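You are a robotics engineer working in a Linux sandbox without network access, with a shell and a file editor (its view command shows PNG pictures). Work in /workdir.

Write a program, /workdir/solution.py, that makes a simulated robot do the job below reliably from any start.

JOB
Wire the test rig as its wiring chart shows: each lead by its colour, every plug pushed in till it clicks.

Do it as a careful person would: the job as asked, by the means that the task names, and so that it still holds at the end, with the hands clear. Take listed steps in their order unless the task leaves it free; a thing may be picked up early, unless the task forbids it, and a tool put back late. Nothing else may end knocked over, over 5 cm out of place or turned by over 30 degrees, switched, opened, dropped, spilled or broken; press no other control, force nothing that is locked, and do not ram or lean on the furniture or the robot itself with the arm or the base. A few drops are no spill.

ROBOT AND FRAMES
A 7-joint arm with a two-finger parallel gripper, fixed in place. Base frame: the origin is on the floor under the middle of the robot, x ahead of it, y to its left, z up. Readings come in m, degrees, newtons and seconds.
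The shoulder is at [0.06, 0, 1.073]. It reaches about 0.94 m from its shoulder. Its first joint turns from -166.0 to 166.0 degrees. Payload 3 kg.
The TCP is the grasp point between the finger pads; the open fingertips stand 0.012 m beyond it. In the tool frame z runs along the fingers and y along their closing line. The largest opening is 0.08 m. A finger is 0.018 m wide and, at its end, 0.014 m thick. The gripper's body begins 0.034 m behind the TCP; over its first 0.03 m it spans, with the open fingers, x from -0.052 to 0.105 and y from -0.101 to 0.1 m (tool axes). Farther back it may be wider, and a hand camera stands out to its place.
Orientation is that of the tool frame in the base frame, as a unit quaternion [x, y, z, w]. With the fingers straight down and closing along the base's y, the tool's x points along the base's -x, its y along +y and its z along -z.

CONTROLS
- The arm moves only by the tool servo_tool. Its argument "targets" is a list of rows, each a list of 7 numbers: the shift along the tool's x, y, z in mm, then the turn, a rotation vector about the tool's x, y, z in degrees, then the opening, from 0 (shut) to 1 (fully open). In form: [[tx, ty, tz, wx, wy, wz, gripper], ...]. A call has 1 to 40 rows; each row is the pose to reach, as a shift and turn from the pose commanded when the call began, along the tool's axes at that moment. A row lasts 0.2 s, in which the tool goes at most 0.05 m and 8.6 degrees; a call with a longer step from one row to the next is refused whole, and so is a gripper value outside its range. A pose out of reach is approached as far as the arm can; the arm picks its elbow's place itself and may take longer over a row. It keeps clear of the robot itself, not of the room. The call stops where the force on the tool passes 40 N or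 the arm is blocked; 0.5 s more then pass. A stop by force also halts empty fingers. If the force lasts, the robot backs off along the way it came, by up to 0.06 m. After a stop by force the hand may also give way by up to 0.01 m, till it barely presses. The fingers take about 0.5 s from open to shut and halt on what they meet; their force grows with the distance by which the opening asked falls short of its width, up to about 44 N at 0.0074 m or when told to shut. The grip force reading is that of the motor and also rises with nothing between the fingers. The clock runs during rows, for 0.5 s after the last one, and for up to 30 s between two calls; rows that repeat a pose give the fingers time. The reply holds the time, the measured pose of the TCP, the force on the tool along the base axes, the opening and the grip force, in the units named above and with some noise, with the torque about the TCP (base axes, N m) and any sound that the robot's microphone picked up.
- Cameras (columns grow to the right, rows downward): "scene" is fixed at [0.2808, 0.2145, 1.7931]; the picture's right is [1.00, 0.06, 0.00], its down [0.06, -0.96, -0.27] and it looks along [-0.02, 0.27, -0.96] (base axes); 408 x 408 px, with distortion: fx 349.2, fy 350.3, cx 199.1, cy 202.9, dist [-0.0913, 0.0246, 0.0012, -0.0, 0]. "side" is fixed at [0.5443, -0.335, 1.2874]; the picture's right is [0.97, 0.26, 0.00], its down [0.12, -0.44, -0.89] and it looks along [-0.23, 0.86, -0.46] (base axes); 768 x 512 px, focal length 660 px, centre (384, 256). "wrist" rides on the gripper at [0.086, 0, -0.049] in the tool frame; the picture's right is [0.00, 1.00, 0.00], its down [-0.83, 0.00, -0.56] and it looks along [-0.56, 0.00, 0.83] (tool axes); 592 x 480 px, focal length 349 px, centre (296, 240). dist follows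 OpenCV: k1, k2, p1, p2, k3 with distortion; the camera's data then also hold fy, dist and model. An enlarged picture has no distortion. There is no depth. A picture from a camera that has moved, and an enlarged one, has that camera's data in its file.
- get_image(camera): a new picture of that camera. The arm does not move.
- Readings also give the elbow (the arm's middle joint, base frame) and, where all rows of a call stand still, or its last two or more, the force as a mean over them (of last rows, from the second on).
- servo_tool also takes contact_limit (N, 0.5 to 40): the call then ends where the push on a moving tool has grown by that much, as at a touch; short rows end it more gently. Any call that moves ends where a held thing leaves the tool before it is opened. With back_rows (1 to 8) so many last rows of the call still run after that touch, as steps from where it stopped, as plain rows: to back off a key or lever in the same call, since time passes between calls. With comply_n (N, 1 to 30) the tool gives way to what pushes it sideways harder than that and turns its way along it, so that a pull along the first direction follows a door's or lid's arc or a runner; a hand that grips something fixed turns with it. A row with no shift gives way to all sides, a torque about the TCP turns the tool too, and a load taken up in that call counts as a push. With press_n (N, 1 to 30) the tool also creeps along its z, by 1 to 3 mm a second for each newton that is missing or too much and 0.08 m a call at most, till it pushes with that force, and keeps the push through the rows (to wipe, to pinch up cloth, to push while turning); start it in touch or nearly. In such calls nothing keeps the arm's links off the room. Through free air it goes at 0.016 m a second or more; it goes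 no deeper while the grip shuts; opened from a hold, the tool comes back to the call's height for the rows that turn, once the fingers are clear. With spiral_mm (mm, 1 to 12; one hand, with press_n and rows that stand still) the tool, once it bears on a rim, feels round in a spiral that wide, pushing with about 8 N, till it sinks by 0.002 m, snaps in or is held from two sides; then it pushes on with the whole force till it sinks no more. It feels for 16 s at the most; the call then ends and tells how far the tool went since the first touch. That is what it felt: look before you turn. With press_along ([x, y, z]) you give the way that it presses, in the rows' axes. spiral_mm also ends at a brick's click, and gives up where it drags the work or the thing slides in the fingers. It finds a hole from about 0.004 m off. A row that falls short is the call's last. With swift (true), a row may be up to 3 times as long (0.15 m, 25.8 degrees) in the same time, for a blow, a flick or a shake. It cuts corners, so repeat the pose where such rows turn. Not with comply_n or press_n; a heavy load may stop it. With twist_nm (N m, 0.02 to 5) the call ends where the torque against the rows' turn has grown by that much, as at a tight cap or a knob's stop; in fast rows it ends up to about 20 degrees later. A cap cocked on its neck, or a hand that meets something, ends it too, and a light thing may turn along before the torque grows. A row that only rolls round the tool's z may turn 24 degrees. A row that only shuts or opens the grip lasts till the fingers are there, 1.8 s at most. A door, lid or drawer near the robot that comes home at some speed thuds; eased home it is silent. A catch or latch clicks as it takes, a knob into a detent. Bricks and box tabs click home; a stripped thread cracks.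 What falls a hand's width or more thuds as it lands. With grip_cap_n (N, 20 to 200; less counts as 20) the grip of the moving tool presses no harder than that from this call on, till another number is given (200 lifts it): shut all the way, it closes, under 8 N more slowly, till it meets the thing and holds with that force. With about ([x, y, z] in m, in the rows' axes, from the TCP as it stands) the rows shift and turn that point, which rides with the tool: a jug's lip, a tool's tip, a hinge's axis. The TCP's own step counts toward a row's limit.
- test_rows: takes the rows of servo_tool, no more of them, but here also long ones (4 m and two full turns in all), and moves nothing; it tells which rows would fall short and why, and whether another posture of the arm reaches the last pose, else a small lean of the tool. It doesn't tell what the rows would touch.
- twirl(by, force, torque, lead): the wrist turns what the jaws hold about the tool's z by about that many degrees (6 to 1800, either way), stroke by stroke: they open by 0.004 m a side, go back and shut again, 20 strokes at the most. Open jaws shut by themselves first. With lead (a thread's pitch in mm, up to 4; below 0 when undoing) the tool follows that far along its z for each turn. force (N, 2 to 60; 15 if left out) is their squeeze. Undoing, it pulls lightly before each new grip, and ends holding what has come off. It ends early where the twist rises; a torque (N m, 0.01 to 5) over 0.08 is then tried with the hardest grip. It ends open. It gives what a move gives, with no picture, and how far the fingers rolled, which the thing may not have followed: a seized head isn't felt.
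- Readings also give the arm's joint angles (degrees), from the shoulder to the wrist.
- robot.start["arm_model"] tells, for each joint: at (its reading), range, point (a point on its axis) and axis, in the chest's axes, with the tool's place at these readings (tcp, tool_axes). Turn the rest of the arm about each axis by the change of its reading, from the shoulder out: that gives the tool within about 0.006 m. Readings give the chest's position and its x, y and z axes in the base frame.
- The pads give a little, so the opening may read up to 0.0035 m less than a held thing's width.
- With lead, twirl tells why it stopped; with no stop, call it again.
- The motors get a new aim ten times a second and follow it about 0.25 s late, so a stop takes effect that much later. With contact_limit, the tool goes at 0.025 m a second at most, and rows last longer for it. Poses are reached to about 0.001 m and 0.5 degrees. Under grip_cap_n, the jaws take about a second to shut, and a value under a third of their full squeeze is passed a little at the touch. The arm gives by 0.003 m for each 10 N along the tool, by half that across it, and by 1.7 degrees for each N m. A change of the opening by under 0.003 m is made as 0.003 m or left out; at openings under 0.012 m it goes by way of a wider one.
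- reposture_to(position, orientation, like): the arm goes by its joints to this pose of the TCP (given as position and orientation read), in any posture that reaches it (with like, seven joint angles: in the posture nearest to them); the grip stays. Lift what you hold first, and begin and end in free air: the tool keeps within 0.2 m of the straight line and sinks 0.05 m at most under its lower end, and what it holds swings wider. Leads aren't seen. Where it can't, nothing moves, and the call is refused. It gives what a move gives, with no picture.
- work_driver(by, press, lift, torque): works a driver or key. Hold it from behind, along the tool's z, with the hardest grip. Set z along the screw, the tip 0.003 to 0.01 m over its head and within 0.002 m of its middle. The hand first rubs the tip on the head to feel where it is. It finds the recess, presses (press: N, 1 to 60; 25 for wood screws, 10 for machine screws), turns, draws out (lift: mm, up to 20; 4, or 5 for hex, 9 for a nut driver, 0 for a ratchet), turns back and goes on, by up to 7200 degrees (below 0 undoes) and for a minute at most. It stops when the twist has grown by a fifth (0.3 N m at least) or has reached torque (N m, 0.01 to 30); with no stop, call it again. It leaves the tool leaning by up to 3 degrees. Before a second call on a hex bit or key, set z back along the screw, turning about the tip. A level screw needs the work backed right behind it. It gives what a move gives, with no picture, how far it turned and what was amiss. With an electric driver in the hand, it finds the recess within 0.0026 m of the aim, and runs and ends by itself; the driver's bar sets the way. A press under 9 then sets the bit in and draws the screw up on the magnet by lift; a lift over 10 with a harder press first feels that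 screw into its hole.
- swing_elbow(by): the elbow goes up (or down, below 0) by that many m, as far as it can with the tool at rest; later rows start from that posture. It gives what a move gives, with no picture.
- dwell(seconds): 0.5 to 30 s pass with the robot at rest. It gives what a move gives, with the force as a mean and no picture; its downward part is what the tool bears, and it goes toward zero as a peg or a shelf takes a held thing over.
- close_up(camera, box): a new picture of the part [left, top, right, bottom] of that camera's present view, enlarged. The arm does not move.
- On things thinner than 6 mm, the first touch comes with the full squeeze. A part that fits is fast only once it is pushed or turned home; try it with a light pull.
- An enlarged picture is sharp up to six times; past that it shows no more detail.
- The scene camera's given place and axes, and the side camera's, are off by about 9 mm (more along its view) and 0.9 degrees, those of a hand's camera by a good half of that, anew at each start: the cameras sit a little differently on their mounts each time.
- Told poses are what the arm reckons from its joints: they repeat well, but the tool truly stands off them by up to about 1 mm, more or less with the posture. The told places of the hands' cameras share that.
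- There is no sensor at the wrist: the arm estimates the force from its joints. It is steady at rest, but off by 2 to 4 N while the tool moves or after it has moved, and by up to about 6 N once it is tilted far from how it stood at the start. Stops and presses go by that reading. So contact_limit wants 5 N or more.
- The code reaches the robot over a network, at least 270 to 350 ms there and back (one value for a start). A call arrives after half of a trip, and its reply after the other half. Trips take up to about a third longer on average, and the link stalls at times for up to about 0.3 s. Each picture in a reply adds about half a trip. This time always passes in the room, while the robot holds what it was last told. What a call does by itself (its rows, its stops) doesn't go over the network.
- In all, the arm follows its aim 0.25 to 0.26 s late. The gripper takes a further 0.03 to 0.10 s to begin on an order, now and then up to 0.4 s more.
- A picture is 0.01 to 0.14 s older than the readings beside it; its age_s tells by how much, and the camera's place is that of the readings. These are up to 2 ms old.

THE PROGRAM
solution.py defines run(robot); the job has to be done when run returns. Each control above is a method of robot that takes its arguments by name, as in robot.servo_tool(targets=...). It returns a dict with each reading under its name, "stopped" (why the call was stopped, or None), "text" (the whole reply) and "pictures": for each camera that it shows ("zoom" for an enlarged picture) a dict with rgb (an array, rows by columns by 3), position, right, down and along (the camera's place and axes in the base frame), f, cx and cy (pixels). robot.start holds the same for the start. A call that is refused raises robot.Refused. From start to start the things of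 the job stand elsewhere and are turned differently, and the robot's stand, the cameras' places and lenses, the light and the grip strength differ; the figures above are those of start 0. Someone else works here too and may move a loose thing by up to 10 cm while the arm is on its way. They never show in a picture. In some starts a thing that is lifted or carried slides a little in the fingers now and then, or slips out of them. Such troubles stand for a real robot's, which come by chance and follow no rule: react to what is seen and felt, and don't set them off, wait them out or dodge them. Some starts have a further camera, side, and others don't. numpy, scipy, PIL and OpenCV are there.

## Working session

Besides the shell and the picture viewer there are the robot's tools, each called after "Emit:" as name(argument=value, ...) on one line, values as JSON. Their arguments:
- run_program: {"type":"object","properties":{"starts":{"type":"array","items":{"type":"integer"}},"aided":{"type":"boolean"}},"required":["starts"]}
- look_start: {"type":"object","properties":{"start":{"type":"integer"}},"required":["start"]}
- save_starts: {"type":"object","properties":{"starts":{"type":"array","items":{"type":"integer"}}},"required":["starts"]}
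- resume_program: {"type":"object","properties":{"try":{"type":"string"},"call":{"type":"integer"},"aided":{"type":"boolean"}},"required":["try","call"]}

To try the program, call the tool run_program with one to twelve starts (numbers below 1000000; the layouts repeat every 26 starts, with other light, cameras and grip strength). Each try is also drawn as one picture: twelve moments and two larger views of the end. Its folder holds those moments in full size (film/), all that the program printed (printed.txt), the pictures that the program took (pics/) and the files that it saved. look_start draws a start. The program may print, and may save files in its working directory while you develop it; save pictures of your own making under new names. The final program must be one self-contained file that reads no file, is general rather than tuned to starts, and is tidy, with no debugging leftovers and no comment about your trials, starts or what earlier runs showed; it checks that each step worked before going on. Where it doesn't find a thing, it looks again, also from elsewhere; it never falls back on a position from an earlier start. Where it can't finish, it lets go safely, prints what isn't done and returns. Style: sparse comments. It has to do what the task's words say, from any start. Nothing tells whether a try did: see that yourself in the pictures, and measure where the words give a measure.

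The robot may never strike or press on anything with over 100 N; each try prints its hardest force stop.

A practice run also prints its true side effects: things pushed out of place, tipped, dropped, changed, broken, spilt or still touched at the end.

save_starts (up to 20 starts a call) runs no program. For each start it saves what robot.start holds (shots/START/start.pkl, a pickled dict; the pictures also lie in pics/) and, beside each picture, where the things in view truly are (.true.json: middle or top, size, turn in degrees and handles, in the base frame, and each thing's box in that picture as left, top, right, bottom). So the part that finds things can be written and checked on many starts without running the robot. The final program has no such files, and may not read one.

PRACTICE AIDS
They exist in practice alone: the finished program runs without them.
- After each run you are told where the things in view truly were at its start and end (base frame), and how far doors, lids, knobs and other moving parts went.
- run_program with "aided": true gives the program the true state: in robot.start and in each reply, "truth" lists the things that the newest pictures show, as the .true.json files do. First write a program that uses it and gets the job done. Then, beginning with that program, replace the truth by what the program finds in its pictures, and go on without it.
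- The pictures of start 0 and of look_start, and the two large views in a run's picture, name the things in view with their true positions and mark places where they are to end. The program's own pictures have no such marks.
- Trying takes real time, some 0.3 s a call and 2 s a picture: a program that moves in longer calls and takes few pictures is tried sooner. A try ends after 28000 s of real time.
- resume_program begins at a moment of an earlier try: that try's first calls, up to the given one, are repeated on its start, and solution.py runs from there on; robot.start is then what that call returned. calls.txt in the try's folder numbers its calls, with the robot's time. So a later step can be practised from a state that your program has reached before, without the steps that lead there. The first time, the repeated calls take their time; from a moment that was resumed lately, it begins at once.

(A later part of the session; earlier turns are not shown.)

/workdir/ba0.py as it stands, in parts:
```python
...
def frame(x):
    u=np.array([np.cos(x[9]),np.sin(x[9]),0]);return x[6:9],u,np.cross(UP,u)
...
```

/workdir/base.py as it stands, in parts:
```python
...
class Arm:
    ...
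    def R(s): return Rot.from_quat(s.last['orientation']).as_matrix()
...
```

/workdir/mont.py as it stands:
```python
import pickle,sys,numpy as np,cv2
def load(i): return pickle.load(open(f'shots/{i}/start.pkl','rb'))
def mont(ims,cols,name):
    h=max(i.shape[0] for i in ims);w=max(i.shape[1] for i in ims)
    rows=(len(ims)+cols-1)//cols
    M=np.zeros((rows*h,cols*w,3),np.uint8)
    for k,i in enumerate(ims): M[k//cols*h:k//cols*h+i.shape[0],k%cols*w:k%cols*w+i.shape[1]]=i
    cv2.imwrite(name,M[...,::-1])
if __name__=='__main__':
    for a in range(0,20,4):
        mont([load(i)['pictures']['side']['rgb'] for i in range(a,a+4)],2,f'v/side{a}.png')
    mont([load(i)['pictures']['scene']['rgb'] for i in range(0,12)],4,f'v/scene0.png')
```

View /workdir/v/a.png

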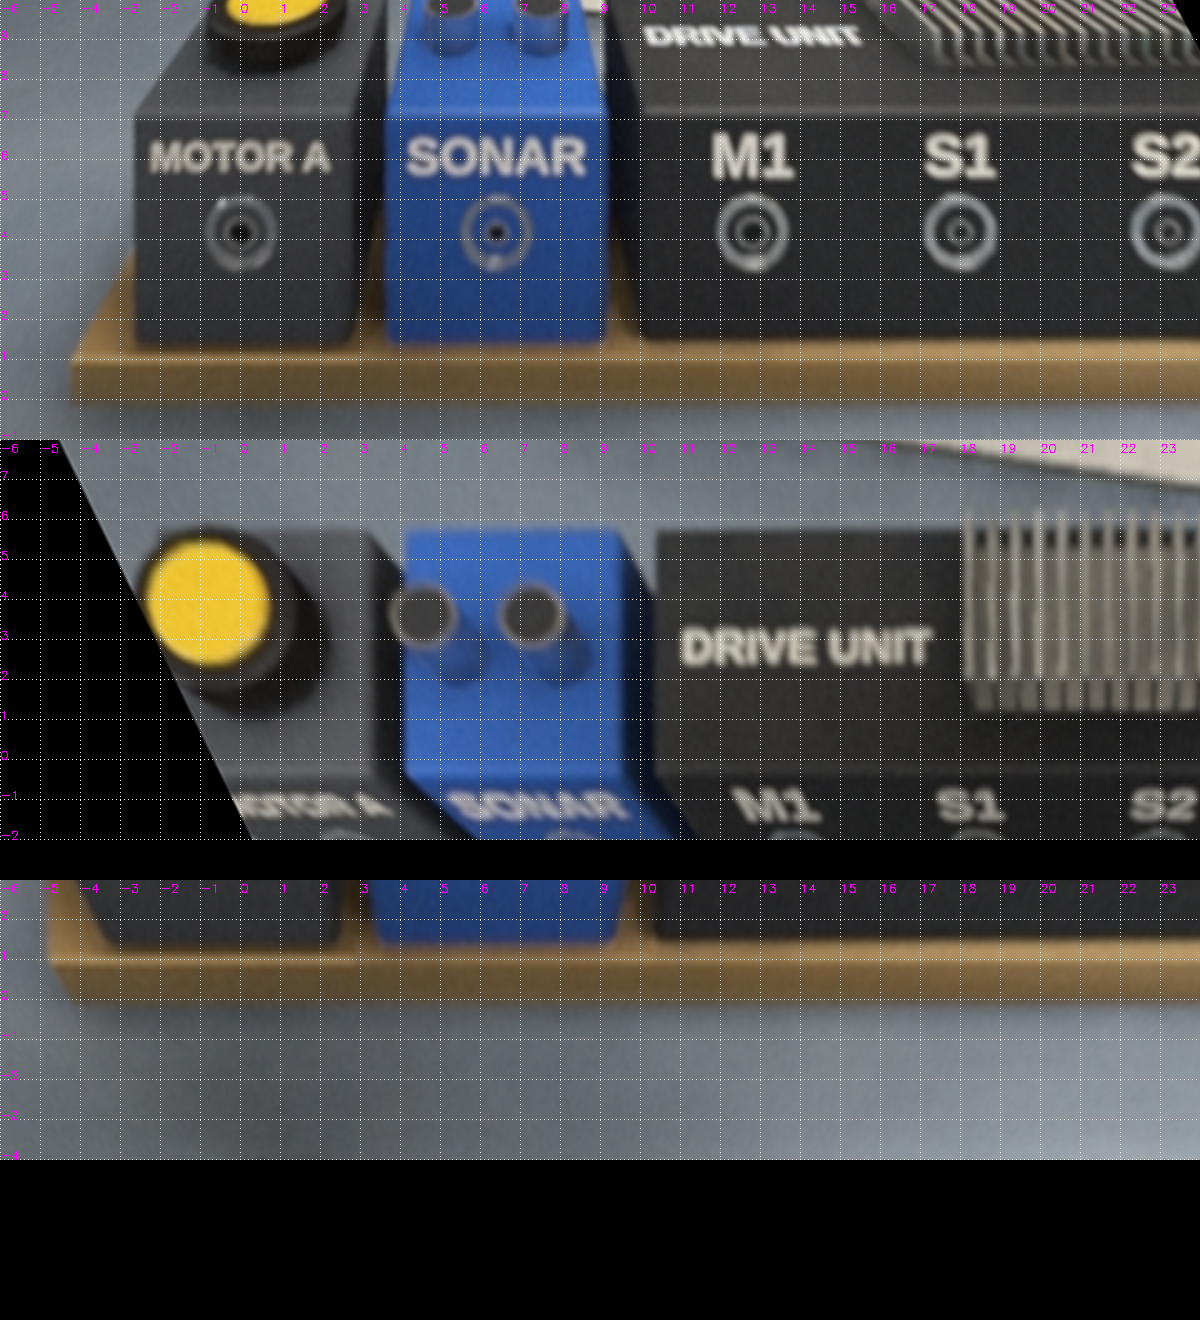

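```bash
cd /workdir; mkdir -p src; cat > src/10_head.py <<'E'
"""Wires the test rig as its chart shows.

Once the rig is found, all places are in its frame: x along the row of sockets,
y into the sockets, z up, with the origin on the table under the first socket.
"""
import itertools
from dataclasses import dataclass

import cv2
import numpy as np
from scipy import ndimage
from scipy.optimize import least_squares
from scipy.spatial.transform import Rotation

MM = 0.001
EX, EY, EZ = np.eye(3)

# The rig as it is built: sockets, outline, and the coloured parts on its top.
SOCKETS = np.array([[x, 0, 42] for x in (0, 64, 128, 180, 232, 284, 336, 400, 464, 528, 580, 644)]) * MM
RIG_MIDDLE = 0.322
RIG_MARKS = [("yellow", (0, 31, 83), 24), ("blue", (64, 22, 66), 52), ("teal", (400, 20, 64), 44),
             ("yellow", (464, 31, 83), 24), ("yellow", (554, 22, 66), 84), ("purple", (644, 22, 66), 58)]
MARK_HUES = {"yellow": (46, 13, 0.55), "blue": (220, 14, 0.55), "teal": (170, 24, 0.3), "purple": (272, 26, 0.33)}

# Leads by colour: hue in degrees and length of the pin.
HUES = {"red": 1, "orange": 22, "yellow": 46, "green": 130, "blue": 222, "white": None}
PIN = {"red": 0.0095, "orange": 0.0095, "green": 0.0095, "blue": 0.0095, "yellow": 0.014, "white": 0.014}
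BODY_HALF, BODY_RADIUS = 0.014, 0.0065

CAMERA_AT = np.array([0.086, 0, -0.049])
CAMERA_ALONG = np.array([-0.56, 0, 0.8285])


class Unfinished(Exception):
    """The job can't be carried on."""


def unit(v):
    return np.asarray(v, float) / np.linalg.norm(v)


def turn(axis, degrees):
    return Rotation.from_euler(axis, degrees, degrees=True).as_matrix()


def hand(yaw=0.0, tilt=0.0):
    """Tool axes: fingers down, the camera looking along yaw, the hand leaning back by tilt."""
    return turn("z", yaw) @ turn("x", tilt) @ np.array([-EY, -EX, -EZ]).T


def heading(axis):
    return float(np.degrees(np.arctan2(-axis[0], axis[1])))


def hsv(rgb):
    return np.moveaxis(cv2.cvtColor(np.asarray(rgb, np.float32) / 255, cv2.COLOR_RGB2HSV), -1, 0)


def hue_gap(a, b):
    return np.abs((a - b + 180) % 360 - 180)


@dataclass
class Frame:
    origin: np.ndarray
    yaw: float

    @property
    def axes(self):
        return turn("z", self.yaw)

    def outward(self, points):
        return self.origin + points @ self.axes.T

    def then(self, step):
        return Frame(self.outward(np.asarray(step[:3])), self.yaw + step[3])


class View:
    """A picture with its camera, placed in a frame; mount is the camera's shift and turn on its mount."""

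    def __init__(self, picture, frame, mount=np.zeros(6)):
        self.picture = picture
        self.rgb = np.ascontiguousarray(picture["rgb"], np.uint8)
        axes = frame.axes.T @ np.array([picture["right"], picture["down"], picture["along"]], float).T
        self.eye = (np.asarray(picture["position"]) - frame.origin) @ frame.axes + axes @ mount[:3]
        self.axes = axes @ Rotation.from_rotvec(mount[3:]).as_matrix()
        self.f = np.array([picture["f"], picture.get("fy", picture["f"])], float)
        self.centre = np.array([picture["cx"], picture["cy"]], float) - 0.5
        self.dist = np.asarray(picture.get("dist", np.zeros(5)), float)

    def project(self, points):
        c = (np.asarray(points) - self.eye) @ self.axes
        xy = c[..., :2] / np.maximum(c[..., 2:], 1e-3)
        if self.dist.any():
            r2 = np.minimum((xy ** 2).sum(-1, keepdims=True), 1.5)
            xy = xy * (1 + self.dist[0] * r2 + self.dist[1] * r2 ** 2)
        return xy * self.f + self.centre

    def rays(self, pixels):
        lens = np.array([[self.f[0], 0, self.centre[0]], [0, self.f[1], self.centre[1]], [0, 0, 1]])
        xy = cv2.undistortPoints(np.asarray(pixels, float).reshape(-1, 1, 2), lens, self.dist)[:, 0]
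        return np.c_[xy, np.ones(len(xy))] @ self.axes.T

    def sample(self, points, image=None):
        """The picture (or an image of its size) at a grid of places."""
        uv = self.project(points).astype(np.float32)
        return cv2.remap(self.rgb if image is None else image, uv[..., 0], uv[..., 1], cv2.INTER_LINEAR)

    def shows(self, points, margin=0):
        uv = self.project(points)
        return ((uv >= margin) & (uv <= np.array(self.rgb.shape[1::-1]) - 1 - margin)).all(-1)


def grid(origin, across, down, columns, rows):
    return origin + np.asarray(columns)[None, :, None] * across + np.asarray(rows)[:, None, None] * down


E
cat > src/20_rig.py <<'E'
# ---------------------------------------------------------------- rig and chart

def colour_blobs(view):
    h, s, v = hsv(cv2.GaussianBlur(view.rgb, (0, 0), 0.8))
    blobs = {}
    for name, (hue, spread, saturation) in MARK_HUES.items():
        mask = ((hue_gap(h, hue) < spread) & (s > saturation) & (v > 0.12)).astype(np.uint8)
        count, _, stats, centres = cv2.connectedComponentsWithStats(cv2.medianBlur(mask, 5))
        order = sorted(range(1, count), key=lambda i: -stats[i, 4])[:8]
        blobs[name] = [(centres[i], np.sqrt(stats[i, 4])) for i in order if stats[i, 4] >= 20]
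    return blobs


def find_rig(view):
    """The rig's (x, y, z, yaw) in the view's frame, from the row of its coloured parts; None if unseen."""
    blobs = colour_blobs(view)
    marks = np.array([m[1] for m in RIG_MARKS]) * MM

    def matches(pose):
        places = Frame(pose[:3], pose[3]).outward(marks)
        found = []
        for k, ((name, _, size), place, uv) in enumerate(zip(RIG_MARKS, places, view.project(places))):
            scale = max((place - view.eye) @ view.axes[:, 2], 0.05) / view.f[0]
            near = [(np.linalg.norm(c - uv) * scale, k, tuple(c)) for c, side in blobs[name]
                    if 0.5 < side * scale / (size * MM) < 1.7]
            if near and min(near)[0] < 0.025:
                found.append(min(near))
        return found

    best, best_score = None, 0
    for i, j in itertools.combinations(range(len(marks)), 2):
        length = marks[j, 0] - marks[i, 0]
        for (a, _), (b, _) in itertools.product(blobs[RIG_MARKS[i][0]], blobs[RIG_MARKS[j][0]]):
            rays = view.rays([a, b])
            if length < 0.3 or rays[:, 2].max() > -0.1 or np.allclose(a, b):
                continue
            rays /= -rays[:, 2:]
            span = rays[1] - rays[0]
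            yaw = np.degrees(np.arctan2(span[1], span[0]))
            first = view.eye + rays[0] * length / np.linalg.norm(span)
            pose = np.r_[first - turn("z", yaw) @ marks[i], yaw]
            found = matches(pose)
            score = sum(1 - 20 * miss for miss, _, _ in found)
            if len(found) >= 5 and score > best_score:
                best, best_score = (pose, found), score
    if best is None:
        return None
    pose, found = best
    seen, pixels = marks[[f[1] for f in found]], np.array([f[2] for f in found])
    return least_squares(lambda q: (view.project(Frame(q[:3], q[3]).outward(seen)) - pixels).ravel(),
                         pose, loss="soft_l1", x_scale=[0.01, 0.01, 0.01, 1]).x


RING_STEP = 0.00025


def ring_scores(view, socket, reach):
    """How well a socket's metal ring fits at each shift over the rig's face."""
    t = np.arange(-44, 45) * RING_STEP
    radius = np.hypot(*np.meshgrid(t, t))
    ring = np.exp(-0.5 * ((radius - 0.0078) / 0.001) ** 2).astype(np.float32)
    mask = ((radius > 0.005) & (radius < 0.0108)).astype(np.float32)
    g = np.arange(-44 - round(reach / RING_STEP), 45 + round(reach / RING_STEP)) * RING_STEP
    face = view.sample(grid(socket, EX, EZ, g, g)).min(2).astype(np.float32)
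    scores = cv2.matchTemplate(face, ring, cv2.TM_CCOEFF_NORMED, mask=mask)
    return np.where(np.abs(scores) <= 1, scores, 0)


def ring_peak(scores):
    inner = scores[1:-1, 1:-1]
    i, j = np.array(np.unravel_index(inner.argmax(), inner.shape)) + 1

    def between(a, b, c):
        return np.clip(0.5 * (a - c) / min(a - 2 * b + c, -1e-9), -1, 1)

    middle = len(scores) // 2
    shift = [j - middle + between(*scores[i, j - 1:j + 2]), 0, i - middle + between(*scores[i - 1:i + 2, j])]
    return np.array(shift) * RING_STEP, scores[i, j]


def find_rings(view, reach):
    """(socket number, pixel) of each ring that shows clearly within reach of where it should be."""
    clear = [k for k, s in enumerate(SOCKETS) if view.shows(s, 25)
             and np.sum((s - view.eye) ** 2) / -view.eye[1] / view.f[0] < 0.0016]
    if not clear:
        return []
    shift, _ = ring_peak(sum(np.maximum(ring_scores(view, SOCKETS[k], reach), 0) ** 2 for k in clear))
    rings = []
    for k in clear:
        fine, score = ring_peak(ring_scores(view, SOCKETS[k] + shift, 0.004))
        if score > 0.55:
            rings.append((k, view.project(SOCKETS[k] + shift + fine)))
    return rings


def adjust(sightings, frame, table=None):
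    """Fits the rig's frame and the hand camera's mount to ring sightings, and to the table's height if given."""
    def misses(q):
        moved, mount = frame.then(np.r_[q[:3] * MM, q[3]]), np.r_[q[4:7] * MM, np.radians(q[7:])]
        out = [(View(picture, moved, mount).project(SOCKETS[[k for k, _ in rings]]) - [uv for _, uv in rings]).ravel()
               for picture, rings in sightings if rings]
        out += [q[4:7] / 8, q[7:] / 0.8, [0 if table is None else (moved.origin[2] - table) / MM * 30]]
        return np.concatenate(out)

    fit = least_squares(misses, np.zeros(10))
    fit = least_squares(misses, fit.x, loss="soft_l1")
    q = fit.x
    return (frame.then(np.r_[q[:3] * MM, q[3]]), np.r_[q[4:7] * MM, np.radians(q[7:])],
            float(np.sqrt(np.mean(fit.fun[:-7] ** 2))))


E
cat > src/50_arm.py <<'E'
# ---------------------------------------------------------------- arm

class Arm:
    """Moves and pictures in the current frame. Keeps track of the pose last commanded."""

    def __init__(self, robot):
        self.robot = robot
        self.frame = Frame(np.zeros(3), 0.0)
        self.mount = np.zeros(6)
        self.reply = robot.start
        self.aim = self.measured()
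        self.opening = float(robot.start["grip_width"])

    def measured(self):
        return np.array(self.reply["position"], float), Rotation.from_quat(self.reply["orientation"])

    @property
    def place(self):
        return (self.measured()[0] - self.frame.origin) @ self.frame.axes

    @property
    def axes(self):
        return self.frame.axes.T @ self.measured()[1].as_matrix()

    @property
    def force(self):
        return np.array(self.reply.get("mean force", self.reply["ft_force"]), float) @ self.frame.axes

    @property
    def width(self):
        return float(self.reply["grip_width"])

    def note(self, reply, aim=None):
        self.reply = reply
        place, rotation = self.measured()
        if aim is not None and not reply["stopped"]:
            off, twist = place - aim[0], (aim[1].inv() * rotation).as_rotvec()
            if np.linalg.norm(off) < 0.004 and np.linalg.norm(twist) < 0.03:
                place, rotation = aim[0] + 0.3 * off, aim[1] * Rotation.from_rotvec(0.3 * twist)
        self.aim = place, rotation

    def move(self, *poses, opening=None, step=0.035, hold=0, **options):
        """Goes through (place, axes) poses in straight lines; tells whether it came to the last."""
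        if opening is not None:
            self.opening = opening
        path = [self.aim]
        for place, axes in poses:
            (a, ra), b = path[-1], self.frame.outward(np.asarray(place, float))
            twist = (ra.inv() * Rotation.from_matrix(self.frame.axes @ axes)).as_rotvec()
            count = int(max(np.linalg.norm(b - a) / step, np.degrees(np.linalg.norm(twist)) / 7.5)) + 1
            path += [(a + (b - a) * t, ra * Rotation.from_rotvec(twist * t)) for t in np.arange(1, count + 1) / count]
        path = path[1:] + path[-1:] * hold
        goal = path[-1]
        while path:
            part, path = path[:40], path[40:]
            start, back = self.aim[0], self.aim[1].inv()
            rows = [np.r_[back.apply(p - start) / MM, (back * r).as_rotvec(degrees=True),
                          min(self.opening / 0.08, 1)].tolist() for p, r in part]
            self.note(self.robot.servo_tool(targets=rows, **options), part[-1])
            if self.reply["stopped"] or not self.is_at(part[-1]):
                break
        return self.is_at(goal)

    def is_at(self, pose):
        place, rotation = self.measured()
        return np.linalg.norm(place - pose[0]) < 0.004 and (rotation.inv() * pose[1]).magnitude() < 0.03

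    def travel(self, place, axes, **options):
        """A move through free air, in another posture of the arm if need be."""
        if self.move((place, axes), **options):
            return True
        goal = self.frame.outward(np.asarray(place, float)), Rotation.from_matrix(self.frame.axes @ axes)
        try:
            self.note(self.robot.reposture_to(position=goal[0].tolist(), orientation=goal[1].as_quat().tolist()))
        except self.robot.Refused:
            return False
        return self.is_at(goal)

    def grip(self, opening):
        self.move(opening=opening, hold=2)

    def look(self, camera="wrist", box=None):
        reply = self.robot.get_image(camera=camera) if box is None else self.robot.close_up(camera=camera, box=box)
        picture = reply["pictures"][camera if box is None else "zoom"]
        return View(picture, self.frame, self.mount if camera == "wrist" else np.zeros(6))

    def look_at(self, target, distance, yaw=0.0, tilt=0.0, **options):
        axes = hand(yaw, tilt)
        self.travel(np.asarray(target) - axes @ (CAMERA_ALONG * distance + CAMERA_AT), axes, **options)
        return self.look()


E
cat > t_rig.py <<'E'
exec(open('src/10_head.py').read()+open('src/20_rig.py').read())
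from mont import load
B=Frame(np.zeros(3),0.)
for i in range(40):
    s=load(i);out=[]
    for c in ('scene','side','wrist'):
        q=find_rig(View(s['pictures'][c],B));out.append(q)
    q=out[0] if out[0] is not None else out[1]
    F=Frame(q[:3],q[3]) if q is not None else B
    print(i,[None if q is None else q.round(3).tolist() for q in out],'shoulder',((np.array([.06,0,1.073])-F.origin)@F.axes).round(2))
E
python3 t_rig.py
```

```text
0 [[0.199, 0.78, 0.719, -43.794], [0.212, 0.742, 0.78, -46.911], None] shoulder [ 0.44 -0.66  0.35]
1 [None, None, None] shoulder [0.06 0.   1.07]
2 [[0.173, 0.8, 0.718, -45.518], None, None] shoulder [ 0.49 -0.64  0.36]
3 [[0.222, 0.779, 0.736, -45.38], [0.216, 0.777, 0.721, -47.34], None] shoulder [ 0.44 -0.66  0.34]
4 [[0.871, -0.055, 0.712, -135.731], None, [0.844, -0.068, 0.742, -135.646]] shoulder [ 0.54 -0.61  0.36]
5 [None, None, None] shoulder [0.06 0.   1.07]
6 [[0.84, -0.066, 0.733, -134.595], None, None] shoulder [ 0.5  -0.6   0.34]
7 [[0.158, 0.803, 0.746, -44.674], None, None] shoulder [ 0.49 -0.64  0.33]
8 [[0.695, 0.457, 0.741, -89.3], None, None] shoulder [ 0.45 -0.64  0.33]
9 [None, [0.671, 0.548, 0.722, -92.526], [0.651, 0.552, 0.712, -89.338]] shoulder [ 0.57 -0.59  0.35]
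10 [None, None, None] shoulder [0.06 0.   1.07]
11 [None, None, None] shoulder [0.06 0.   1.07]
12 [[0.638, 0.561, 0.713, -90.301], [0.682, 0.547, 0.692, -94.121], [0.657, 0.556, 0.73, -91.219]] shoulder [ 0.56 -0.58  0.36]
13 [[0.644, 0.57, 0.736, -89.916], [0.629, 0.505, 0.757, -91.496], [0.645, 0.555, 0.734, -90.119]] shoulder [ 0.57 -0.59  0.34]
14 [[0.176, 0.755, 0.73, -44.152], None, None] shoulder [ 0.44 -0.62  0.34]
15 [[0.191, 0.828, 0.732, -44.898], None, None] shoulder [ 0.49 -0.68  0.34]
16 [[0.171, 0.804, 0.733, -45.343], None, None] shoulder [ 0.49 -0.64  0.34]
17 [None, None, None] shoulder [0.06 0.   1.07]
18 [[0.19, 0.815, 0.734, -44.932], [0.207, 0.827, 0.721, -47.663], None] shoulder [ 0.48 -0.67  0.34]
19 [None, None, None] shoulder [0.06 0.   1.07]
20 [None, None, None] shoulder [0.06 0.   1.07]
21 [None, [0.676, 0.522, 0.74, -93.102], [0.643, 0.558, 0.73, -90.12]] shoulder [ 0.56 -0.59  0.33]
22 [[0.636, 0.593, 0.733, -90.725], None, None] shoulder [ 0.6  -0.57  0.34]
23 [[0.12, 0.784, 0.738, -44.651], [0.177, 0.689, 0.783, -46.481], None] shoulder [ 0.51 -0.6   0.34]
24 [[0.173, 0.735, 0.735, -44.95], [0.192, 0.659, 0.775, -47.809], None] shoulder [ 0.44 -0.6   0.34]
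25 [[0.642, 0.548, 0.744, -90.175], [0.632, 0.561, 0.729, -90.102], None] shoulder [ 0.55 -0.58  0.33]
26 [[0.204, 0.774, 0.74, -45.849], None, None] shoulder [ 0.46 -0.64  0.33]
27 [[0.209, 0.765, 0.74, -45.008], None, None] shoulder [ 0.44 -0.65  0.33]
28 [[0.15, 0.812, 0.742, -45.524], None, None] shoulder [ 0.52 -0.63  0.33]
29 [[0.227, 0.779, 0.745, -44.603], None, None] shoulder [ 0.43 -0.67  0.33]
30 [[0.842, -0.064, 0.738, -136.153], None, None] shoulder [ 0.52 -0.59  0.33]
31 [[0.201, 0.77, 0.728, -44.058], None, None] shoulder [ 0.43 -0.65  0.35]
32 [[0.841, -0.067, 0.724, -134.459], None, None] shoulder [ 0.5  -0.6   0.35]
33 [None, [0.168, 0.807, 0.739, -46.299], None] shoulder [ 0.51 -0.64  0.33]
34 [None, [0.639, 0.424, 0.757, -91.622], [0.703, 0.454, 0.724, -90.311]] shoulder [ 0.44 -0.57  0.32]
35 [[0.663, 0.541, 0.731, -90.764], [0.668, 0.543, 0.709, -92.54], None] shoulder [ 0.55 -0.6   0.34]
36 [[0.739, 0.514, 0.727, -91.029], None, [0.741, 0.511, 0.736, -89.969]] shoulder [ 0.53 -0.67  0.35]
37 [[0.858, -0.055, 0.737, -134.618], None, None] shoulder [ 0.52 -0.61  0.34]
38 [[0.633, 0.554, 0.747, -89.871], None, [0.641, 0.561, 0.734, -89.786]] shoulder [ 0.55 -0.57  0.33]
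39 [[0.642, 0.568, 0.718, -90.271], [0.619, 0.547, 0.734, -89.363], None] shoulder [ 0.57 -0.58  0.36]
```

```bash
cd /workdir; cat > t_rig2.py <<'E'
exec(open('src/10_head.py').read()+open('src/20_rig.py').read())
from mont import *
import json,glob
B=Frame(np.zeros(3),0.)
ims=[]
for i in (1,5,9,10,11,17,19,20,21,33,34):
    v=View(load(i)['pictures']['scene'],B);im=v.rgb.copy()
    for n,bs in colour_blobs(v).items():
        for c,s in bs: cv2.circle(im,tuple(int(a) for a in c),int(s),{'yellow':(255,255,0),'blue':(0,0,255),'teal':(0,255,200),'purple':(255,0,255)}[n])
    ims.append(im)
mont(ims,4,'v/a.png')
def margin(p,R):
    w=p-R[:,2]*0.207-[.06,0,1.073];al=w@R[:,2]
    return 0.719-np.hypot(al,np.linalg.norm(w-al*R[:,2])-0.088)
for i in range(40):
    s=load(i);qs=[q for c in ('wrist','scene','side') if (q:=find_rig(View(s['pictures'][c],B))) is not None]
    T=[t for t in json.load(open(f'shots/{i}/pics/000_side.true.json'))['things'] if t['name']=='blue plug']
    m=[round(margin(np.array(t['centre'])+EZ*.008,hand(t['yaw'],12))*1000) for t in T]
    if qs:
        q=qs[0];F=Frame(np.r_[q[:2],.74],q[3]);print(i,m,round(1000*margin(F.outward(np.array([0,-.012,.05])),hand(q[3],12))),[(((t['centre']-F.origin)@F.axes).round(2)[:2].tolist(),round(t['yaw']-q[3])) for t in T])
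    else: print(i,m)
E
python3 t_rig2.py
```

```text
0 [98, 106] 52 [([-0.02, -0.09], 28), ([0.02, -0.06], 28)]
1 [47, 93]
2 [133, 156] 34 [([-0.01, -0.16], 20), ([0.04, -0.15], 20)]
3 [115, 150] 49 [([-0.03, -0.13], 0), ([0.01, -0.14], 2)]
4 [163, 210] 54 [([0.01, -0.19], -16), ([0.06, -0.21], -16)]
5 [165, 195]
6 [54, 101] 58 [([-0.02, -0.05], -21), ([0.03, -0.07], -21)]
7 [10, 62] 33 [([-0.04, -0.06], -36), ([-0.0, -0.09], -36)]
8 [88, 120] 61 [([0.02, -0.04], -3), ([0.07, -0.05], -3)]
9 [96, 145] 31 [([0.02, -0.12], -23), ([0.07, -0.14], -23)]
10 [29, 60]
11 [64, 99]
12 [45, 90] 23 [([-0.03, -0.1], -12), ([0.02, -0.11], -12)]
13 [170, 214] 32 [([0.07, -0.16], -4), ([0.12, -0.17], -5)]
14 [96, 113] 79 [([-0.01, -0.04], 17), ([0.04, -0.03], 17)]
15 [84, 110] 6 [([0.0, -0.12], 10), ([0.05, -0.11], 10)]
16 [49, 91] 31 [([-0.05, -0.1], -9), ([-0.0, -0.11], -9)]
17 [31, 78]
18 [60, 98] 18 [([-0.04, -0.11], -3), ([0.01, -0.12], -3)]
19 [120, 168]
20 [74, 99]
21 [82, 108] 31 [([-0.01, -0.1], 20), ([0.04, -0.08], 20)]
22 [-10, 30] 10 [([-0.06, -0.06], 2), ([-0.01, -0.06], 2)]
23 [27, 78] 54 [([-0.04, -0.05], -39), ([0.0, -0.08], -39)]
24 [204, 243] 98 [([-0.0, -0.17], -2), ([0.05, -0.18], -2)]
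25 [41, 91] 39 [([-0.02, -0.07], -27), ([0.03, -0.09], -27)]
26 [98, 106] 56 [([-0.03, -0.09], 30), ([0.02, -0.06], 30)]
27 [47, 93] 64 [([-0.05, -0.05], -21), ([-0.0, -0.07], -21)]
28 [133, 156] 25 [([0.01, -0.16], 20), ([0.06, -0.14], 20)]
29 [116, 150] 48 [([-0.04, -0.14], 0), ([0.0, -0.15], 2)]
30 [163, 210] 55 [([0.01, -0.19], -16), ([0.06, -0.2], -16)]
31 [165, 195] 61 [([0.01, -0.15], 3), ([0.06, -0.14], 3)]
32 [54, 101] 57 [([-0.02, -0.05], -22), ([0.03, -0.07], -22)]
33 [10, 62] 28 [([-0.05, -0.07], -35), ([-0.0, -0.1], -35)]
34 [88, 120] 56 [([0.01, -0.05], -2), ([0.07, -0.05], -2)]
35 [96, 145] 29 [([0.01, -0.13], -21), ([0.06, -0.15], -21)]
36 [29, 60] -8 [([-0.0, -0.07], 2), ([0.05, -0.07], 2)]
37 [64, 99] 41 [([-0.03, -0.08], 4), ([0.02, -0.08], 4)]
38 [45, 90] 31 [([-0.03, -0.09], -13), ([0.02, -0.1], -13)]
39 [170, 214] 25 [([0.08, -0.16], -4), ([0.14, -0.16], -5)]
```

View /workdir/v/a.png

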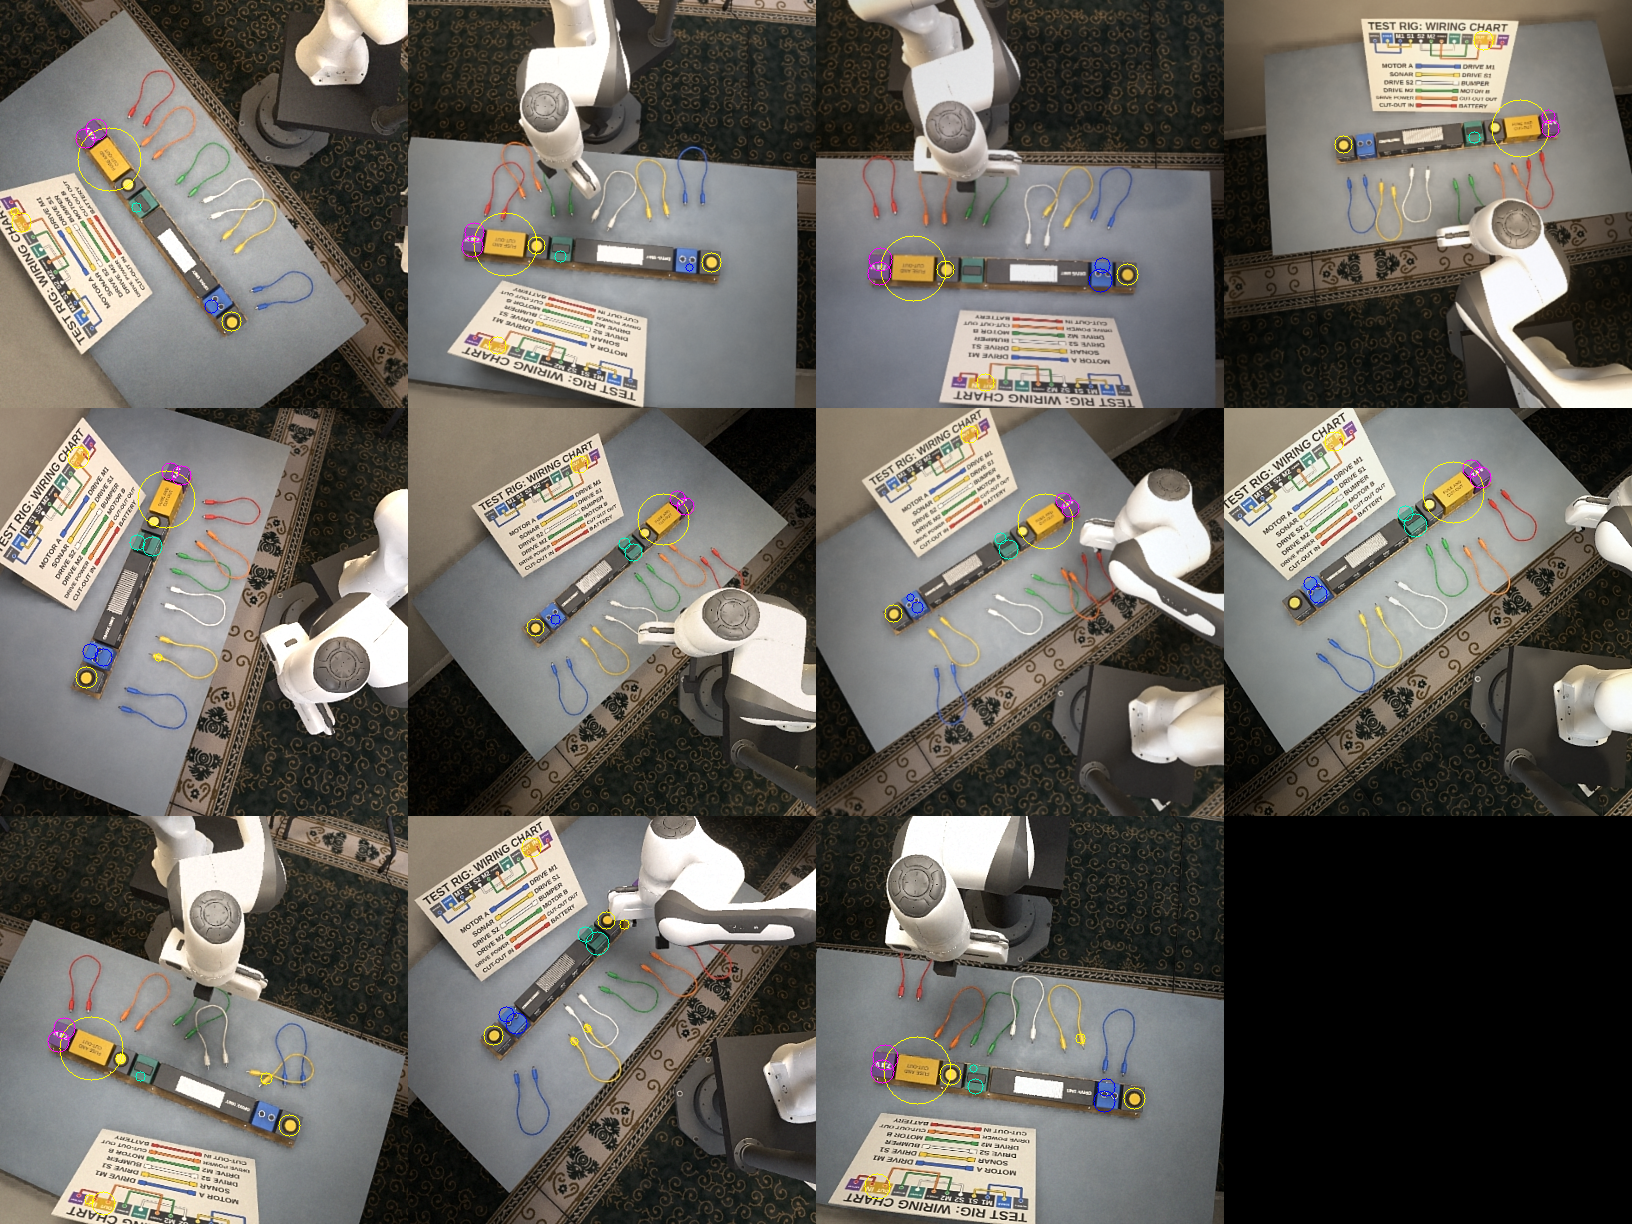

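```bash
cd /workdir; python3 - <<'E'
s=open('src/20_rig.py').read()
s=s.replace("""        count, _, stats, centres = cv2.connectedComponentsWithStats(cv2.medianBlur(mask, 5))
""","""        if name != "yellow":
            mask = cv2.morphologyEx(cv2.medianBlur(mask, 3), cv2.MORPH_CLOSE, np.ones((11, 11), np.uint8))
        count, _, stats, centres = cv2.connectedComponentsWithStats(cv2.medianBlur(mask, 5))
""").replace("len(found) >= 5","len(found) >= 4")
open('src/20_rig.py','w').write(s)
E
python3 t_rig.py
cat > dev_tail.py <<'E'


_run = run
class _Rec:
    def __init__(s, robot):
        s.r = robot; s.start = robot.start; s.Refused = robot.Refused; s.log = [('start', {}, robot.start)]
    def __getattr__(s, name):
        def call(**kw):
            try:
                r = getattr(s.r, name)(**kw)
            except s.Refused as e:
                print('REFUSED', name, e); s.log.append((name, kw, str(e))); raise
            s.log.append((name, kw, r)); return r
        return call
def run(robot):
    import pickle
    global _rec
    _rec = _Rec(robot)
    try:
        _run(_rec)
    finally:
        pickle.dump(_rec.log, open('log.pkl', 'wb'))
E
cat src/10_head.py src/20_rig.py src/50_arm.py > solution.py; cat >> solution.py <<'E'
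def run(robot):
    arm=Arm(robot)
    q=[q for c in ('scene','wrist','side') if (q:=find_rig(View(robot.start['pictures'][c],arm.frame))) is not None][0]
    arm.frame=arm.frame.then(q);print(arm.frame)
    q=find_rig(arm.look_at([RIG_MIDDLE,0,0.042],0.5,tilt=3));arm.frame=arm.frame.then(q);print(arm.frame,arm.reply['joint angles'])
    arm.travel([RIG_MIDDLE,-0.06,0.36],hand(0,22));arm.look();print(arm.reply['joint angles'])
    S=[]
    for x,yaw,tilt,d in ((0.09,35,15,0.22),(0.13,-15,18,0.2),(0.30,0,-10,0.2),(0.36,35,15,0.22),(0.52,-35,15,0.22),(0.58,15,18,0.2)):
        v=arm.look_at([x,0,0.042],d,yaw,tilt);S.append((v.picture,find_rings(v,0.02)));print([k for k,_ in S[-1][1]],arm.reply['joint angles'])
    f,m,e=adjust(S,arm.frame);print(f,m.round(4),e);arm.frame,arm.mount=f,m
    arm.travel([0.8,-0.1,0.12],hand(0,0),opening=0)
    arm.move(([0.8,-0.1,0.024],hand()))
    arm.move(([0.8,-0.1,0.0],hand()),contact_limit=5,step=0.002);print(arm.reply['text'])
    z=arm.reply['position'][2]-0.012
    arm.move(([0.8,-0.1,0.12],hand()),opening=0.08);print(arm.place)
    f,m,e=adjust(S,arm.frame,z);print(f,m.round(4),e);arm.frame,arm.mount=f,m
    T={}
    for x in (0.53,0.12):
        arm.look_at([x,-0.09,0],0.36,0,-12);print(arm.reply['joint angles'])
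        for t in _rec.log[-1][2]['truth']:
            if 'plug' in t['name']: T[tuple(t['centre'])]=t
    for t in sorted(T.values(),key=lambda t:((t['centre']-f.origin)@f.axes)[0])[1::2]:
        c=(t['centre']-f.origin)@f.axes;A=hand(t['yaw']-f.yaw,-10)
        ok=arm.travel(c+EZ*0.17-A@CAMERA_AT,A);arm.look();print(t['name'],ok,arm.reply['joint angles'])
E
cat dev_tail.py >> solution.py
```

```text
0 [[0.201, 0.782, 0.72, -43.83], [0.211, 0.744, 0.778, -46.882], [0.153, 0.752, 0.728, -40.929]] shoulder [ 0.44 -0.66  0.35]
1 [[0.211, 0.772, 0.735, -44.685], [0.207, 0.77, 0.722, -44.606], [0.192, 0.775, 0.732, -44.562]] shoulder [ 0.44 -0.65  0.34]
2 [[0.175, 0.801, 0.72, -44.999], [0.158, 0.8, 0.733, -44.958], [0.163, 0.795, 0.73, -43.759]] shoulder [ 0.48 -0.65  0.35]
3 [[0.225, 0.781, 0.738, -45.112], [0.205, 0.771, 0.724, -46.212], None] shoulder [ 0.44 -0.67  0.34]
4 [[0.877, -0.062, 0.711, -135.097], [0.807, -0.06, 0.733, -135.019], [0.844, -0.067, 0.743, -135.68]] shoulder [ 0.53 -0.62  0.36]
5 [[0.209, 0.785, 0.749, -44.121], [0.568, 1.822, 0.74, -54.584], None] shoulder [ 0.44 -0.67  0.32]
6 [[0.842, -0.068, 0.735, -134.796], [0.846, -0.072, 0.736, -135.651], None] shoulder [ 0.5  -0.6   0.34]
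7 [[0.164, 0.809, 0.745, -44.088], [0.185, 0.813, 0.73, -47.362], None] shoulder [ 0.49 -0.65  0.33]
8 [[0.704, 0.458, 0.746, -90.198], [1.663, 0.862, 0.786, -86.182], None] shoulder [ 0.46 -0.64  0.33]
9 [[0.644, 0.535, 0.716, -88.59], [0.648, 0.558, 0.729, -90.564], [0.649, 0.552, 0.713, -89.348]] shoulder [ 0.52 -0.6   0.36]
10 [None, None, [0.727, 0.5, 0.727, -89.051]] shoulder [0.06 0.   1.07]
11 [[0.863, -0.083, 0.733, -135.318], [0.807, -0.074, 0.737, -136.652], None] shoulder [ 0.51 -0.62  0.34]
12 [[0.64, 0.561, 0.711, -89.366], [0.647, 0.557, 0.703, -91.1], [0.651, 0.555, 0.728, -90.73]] shoulder [ 0.55 -0.59  0.36]
13 [[0.646, 0.57, 0.74, -89.928], [0.624, 0.51, 0.754, -90.796], [0.644, 0.555, 0.735, -90.118]] shoulder [ 0.57 -0.59  0.33]
14 [[0.181, 0.76, 0.731, -43.795], [0.197, 0.753, 0.74, -44.835], None] shoulder [ 0.44 -0.63  0.34]
15 [[0.197, 0.833, 0.728, -45.568], [0.197, 0.812, 0.727, -45.957], None] shoulder [ 0.5  -0.68  0.35]
16 [[0.177, 0.81, 0.736, -44.751], [0.269, 0.808, 0.689, -48.478], None] shoulder [ 0.49 -0.66  0.34]
17 [[0.174, 0.815, 0.755, -44.934], [0.169, 0.778, 0.732, -45.318], [0.162, 0.788, 0.729, -41.642]] shoulder [ 0.5  -0.66  0.32]
18 [[0.189, 0.816, 0.736, -44.905], [0.18, 0.818, 0.73, -45.558], [0.187, 0.816, 0.711, -46.672]] shoulder [ 0.48 -0.67  0.34]
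19 [[0.188, 0.826, 0.728, -44.966], [0.126, 0.818, 0.741, -43.797], None] shoulder [ 0.49 -0.67  0.35]
20 [[0.183, 0.818, 0.748, -45.361], None, None] shoulder [ 0.5  -0.66  0.33]
21 [[0.637, 0.561, 0.751, -88.931], [0.62, 0.553, 0.759, -89.797], [0.643, 0.559, 0.73, -90.156]] shoulder [ 0.55 -0.59  0.32]
22 [[0.635, 0.593, 0.735, -89.944], [0.637, 0.603, 0.729, -90.551], [0.647, 0.609, 0.739, -94.447]] shoulder [ 0.59 -0.58  0.34]
23 [[0.126, 0.789, 0.74, -43.993], [0.142, 0.759, 0.731, -44.994], [0.118, 0.777, 0.726, -46.28]] shoulder [ 0.5  -0.61  0.33]
24 [[0.178, 0.738, 0.742, -44.154], [0.192, 0.666, 0.773, -47.869], None] shoulder [ 0.43 -0.61  0.33]
25 [[0.642, 0.548, 0.747, -90.109], [0.629, 0.561, 0.73, -90.019], [0.668, 0.559, 0.703, -90.483]] shoulder [ 0.55 -0.58  0.33]
26 [[0.209, 0.779, 0.74, -44.929], [0.212, 0.767, 0.728, -45.842], None] shoulder [ 0.44 -0.66  0.33]
27 [[0.211, 0.766, 0.74, -45.045], [0.21, 0.778, 0.727, -45.728], [0.203, 0.765, 0.727, -44.861]] shoulder [ 0.44 -0.65  0.33]
28 [[0.155, 0.815, 0.741, -44.67], [0.185, 0.749, 0.754, -45.79], None] shoulder [ 0.51 -0.65  0.33]
29 [[0.229, 0.781, 0.747, -44.396], [0.182, 0.765, 0.744, -44.207], None] shoulder [ 0.43 -0.68  0.33]
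30 [[0.843, -0.067, 0.736, -134.958], [0.825, -0.065, 0.735, -134.714], None] shoulder [ 0.51 -0.6   0.34]
31 [[0.206, 0.775, 0.726, -43.617], [0.214, 0.763, 0.756, -45.658], [0.199, 0.754, 0.727, -40.965]] shoulder [ 0.43 -0.66  0.35]
32 [[0.843, -0.07, 0.723, -134.632], [0.831, -0.053, 0.723, -134.168], None] shoulder [ 0.5  -0.61  0.35]
33 [[0.172, 0.799, 0.729, -44.971], [0.166, 0.808, 0.736, -45.646], None] shoulder [ 0.49 -0.64  0.34]
34 [[0.7, 0.463, 0.748, -89.032], [0.646, 0.432, 0.752, -91.299], [0.703, 0.455, 0.726, -90.487]] shoulder [ 0.45 -0.65  0.32]
35 [[0.665, 0.541, 0.734, -90.241], [0.646, 0.551, 0.717, -90.624], None] shoulder [ 0.54 -0.6   0.34]
36 [[0.747, 0.514, 0.723, -90.754], [0.717, 0.488, 0.741, -89.721], [0.74, 0.51, 0.737, -89.922]] shoulder [ 0.52 -0.68  0.35]
37 [[0.858, -0.056, 0.739, -134.501], [0.858, -0.035, 0.741, -134.73], None] shoulder [ 0.52 -0.61  0.33]
38 [[0.643, 0.554, 0.744, -89.307], [0.661, 0.531, 0.726, -91.385], [0.64, 0.561, 0.734, -89.762]] shoulder [ 0.55 -0.59  0.33]
39 [[0.648, 0.567, 0.715, -89.317], [0.618, 0.555, 0.729, -88.177], None] shoulder [ 0.56 -0.6   0.36]
```

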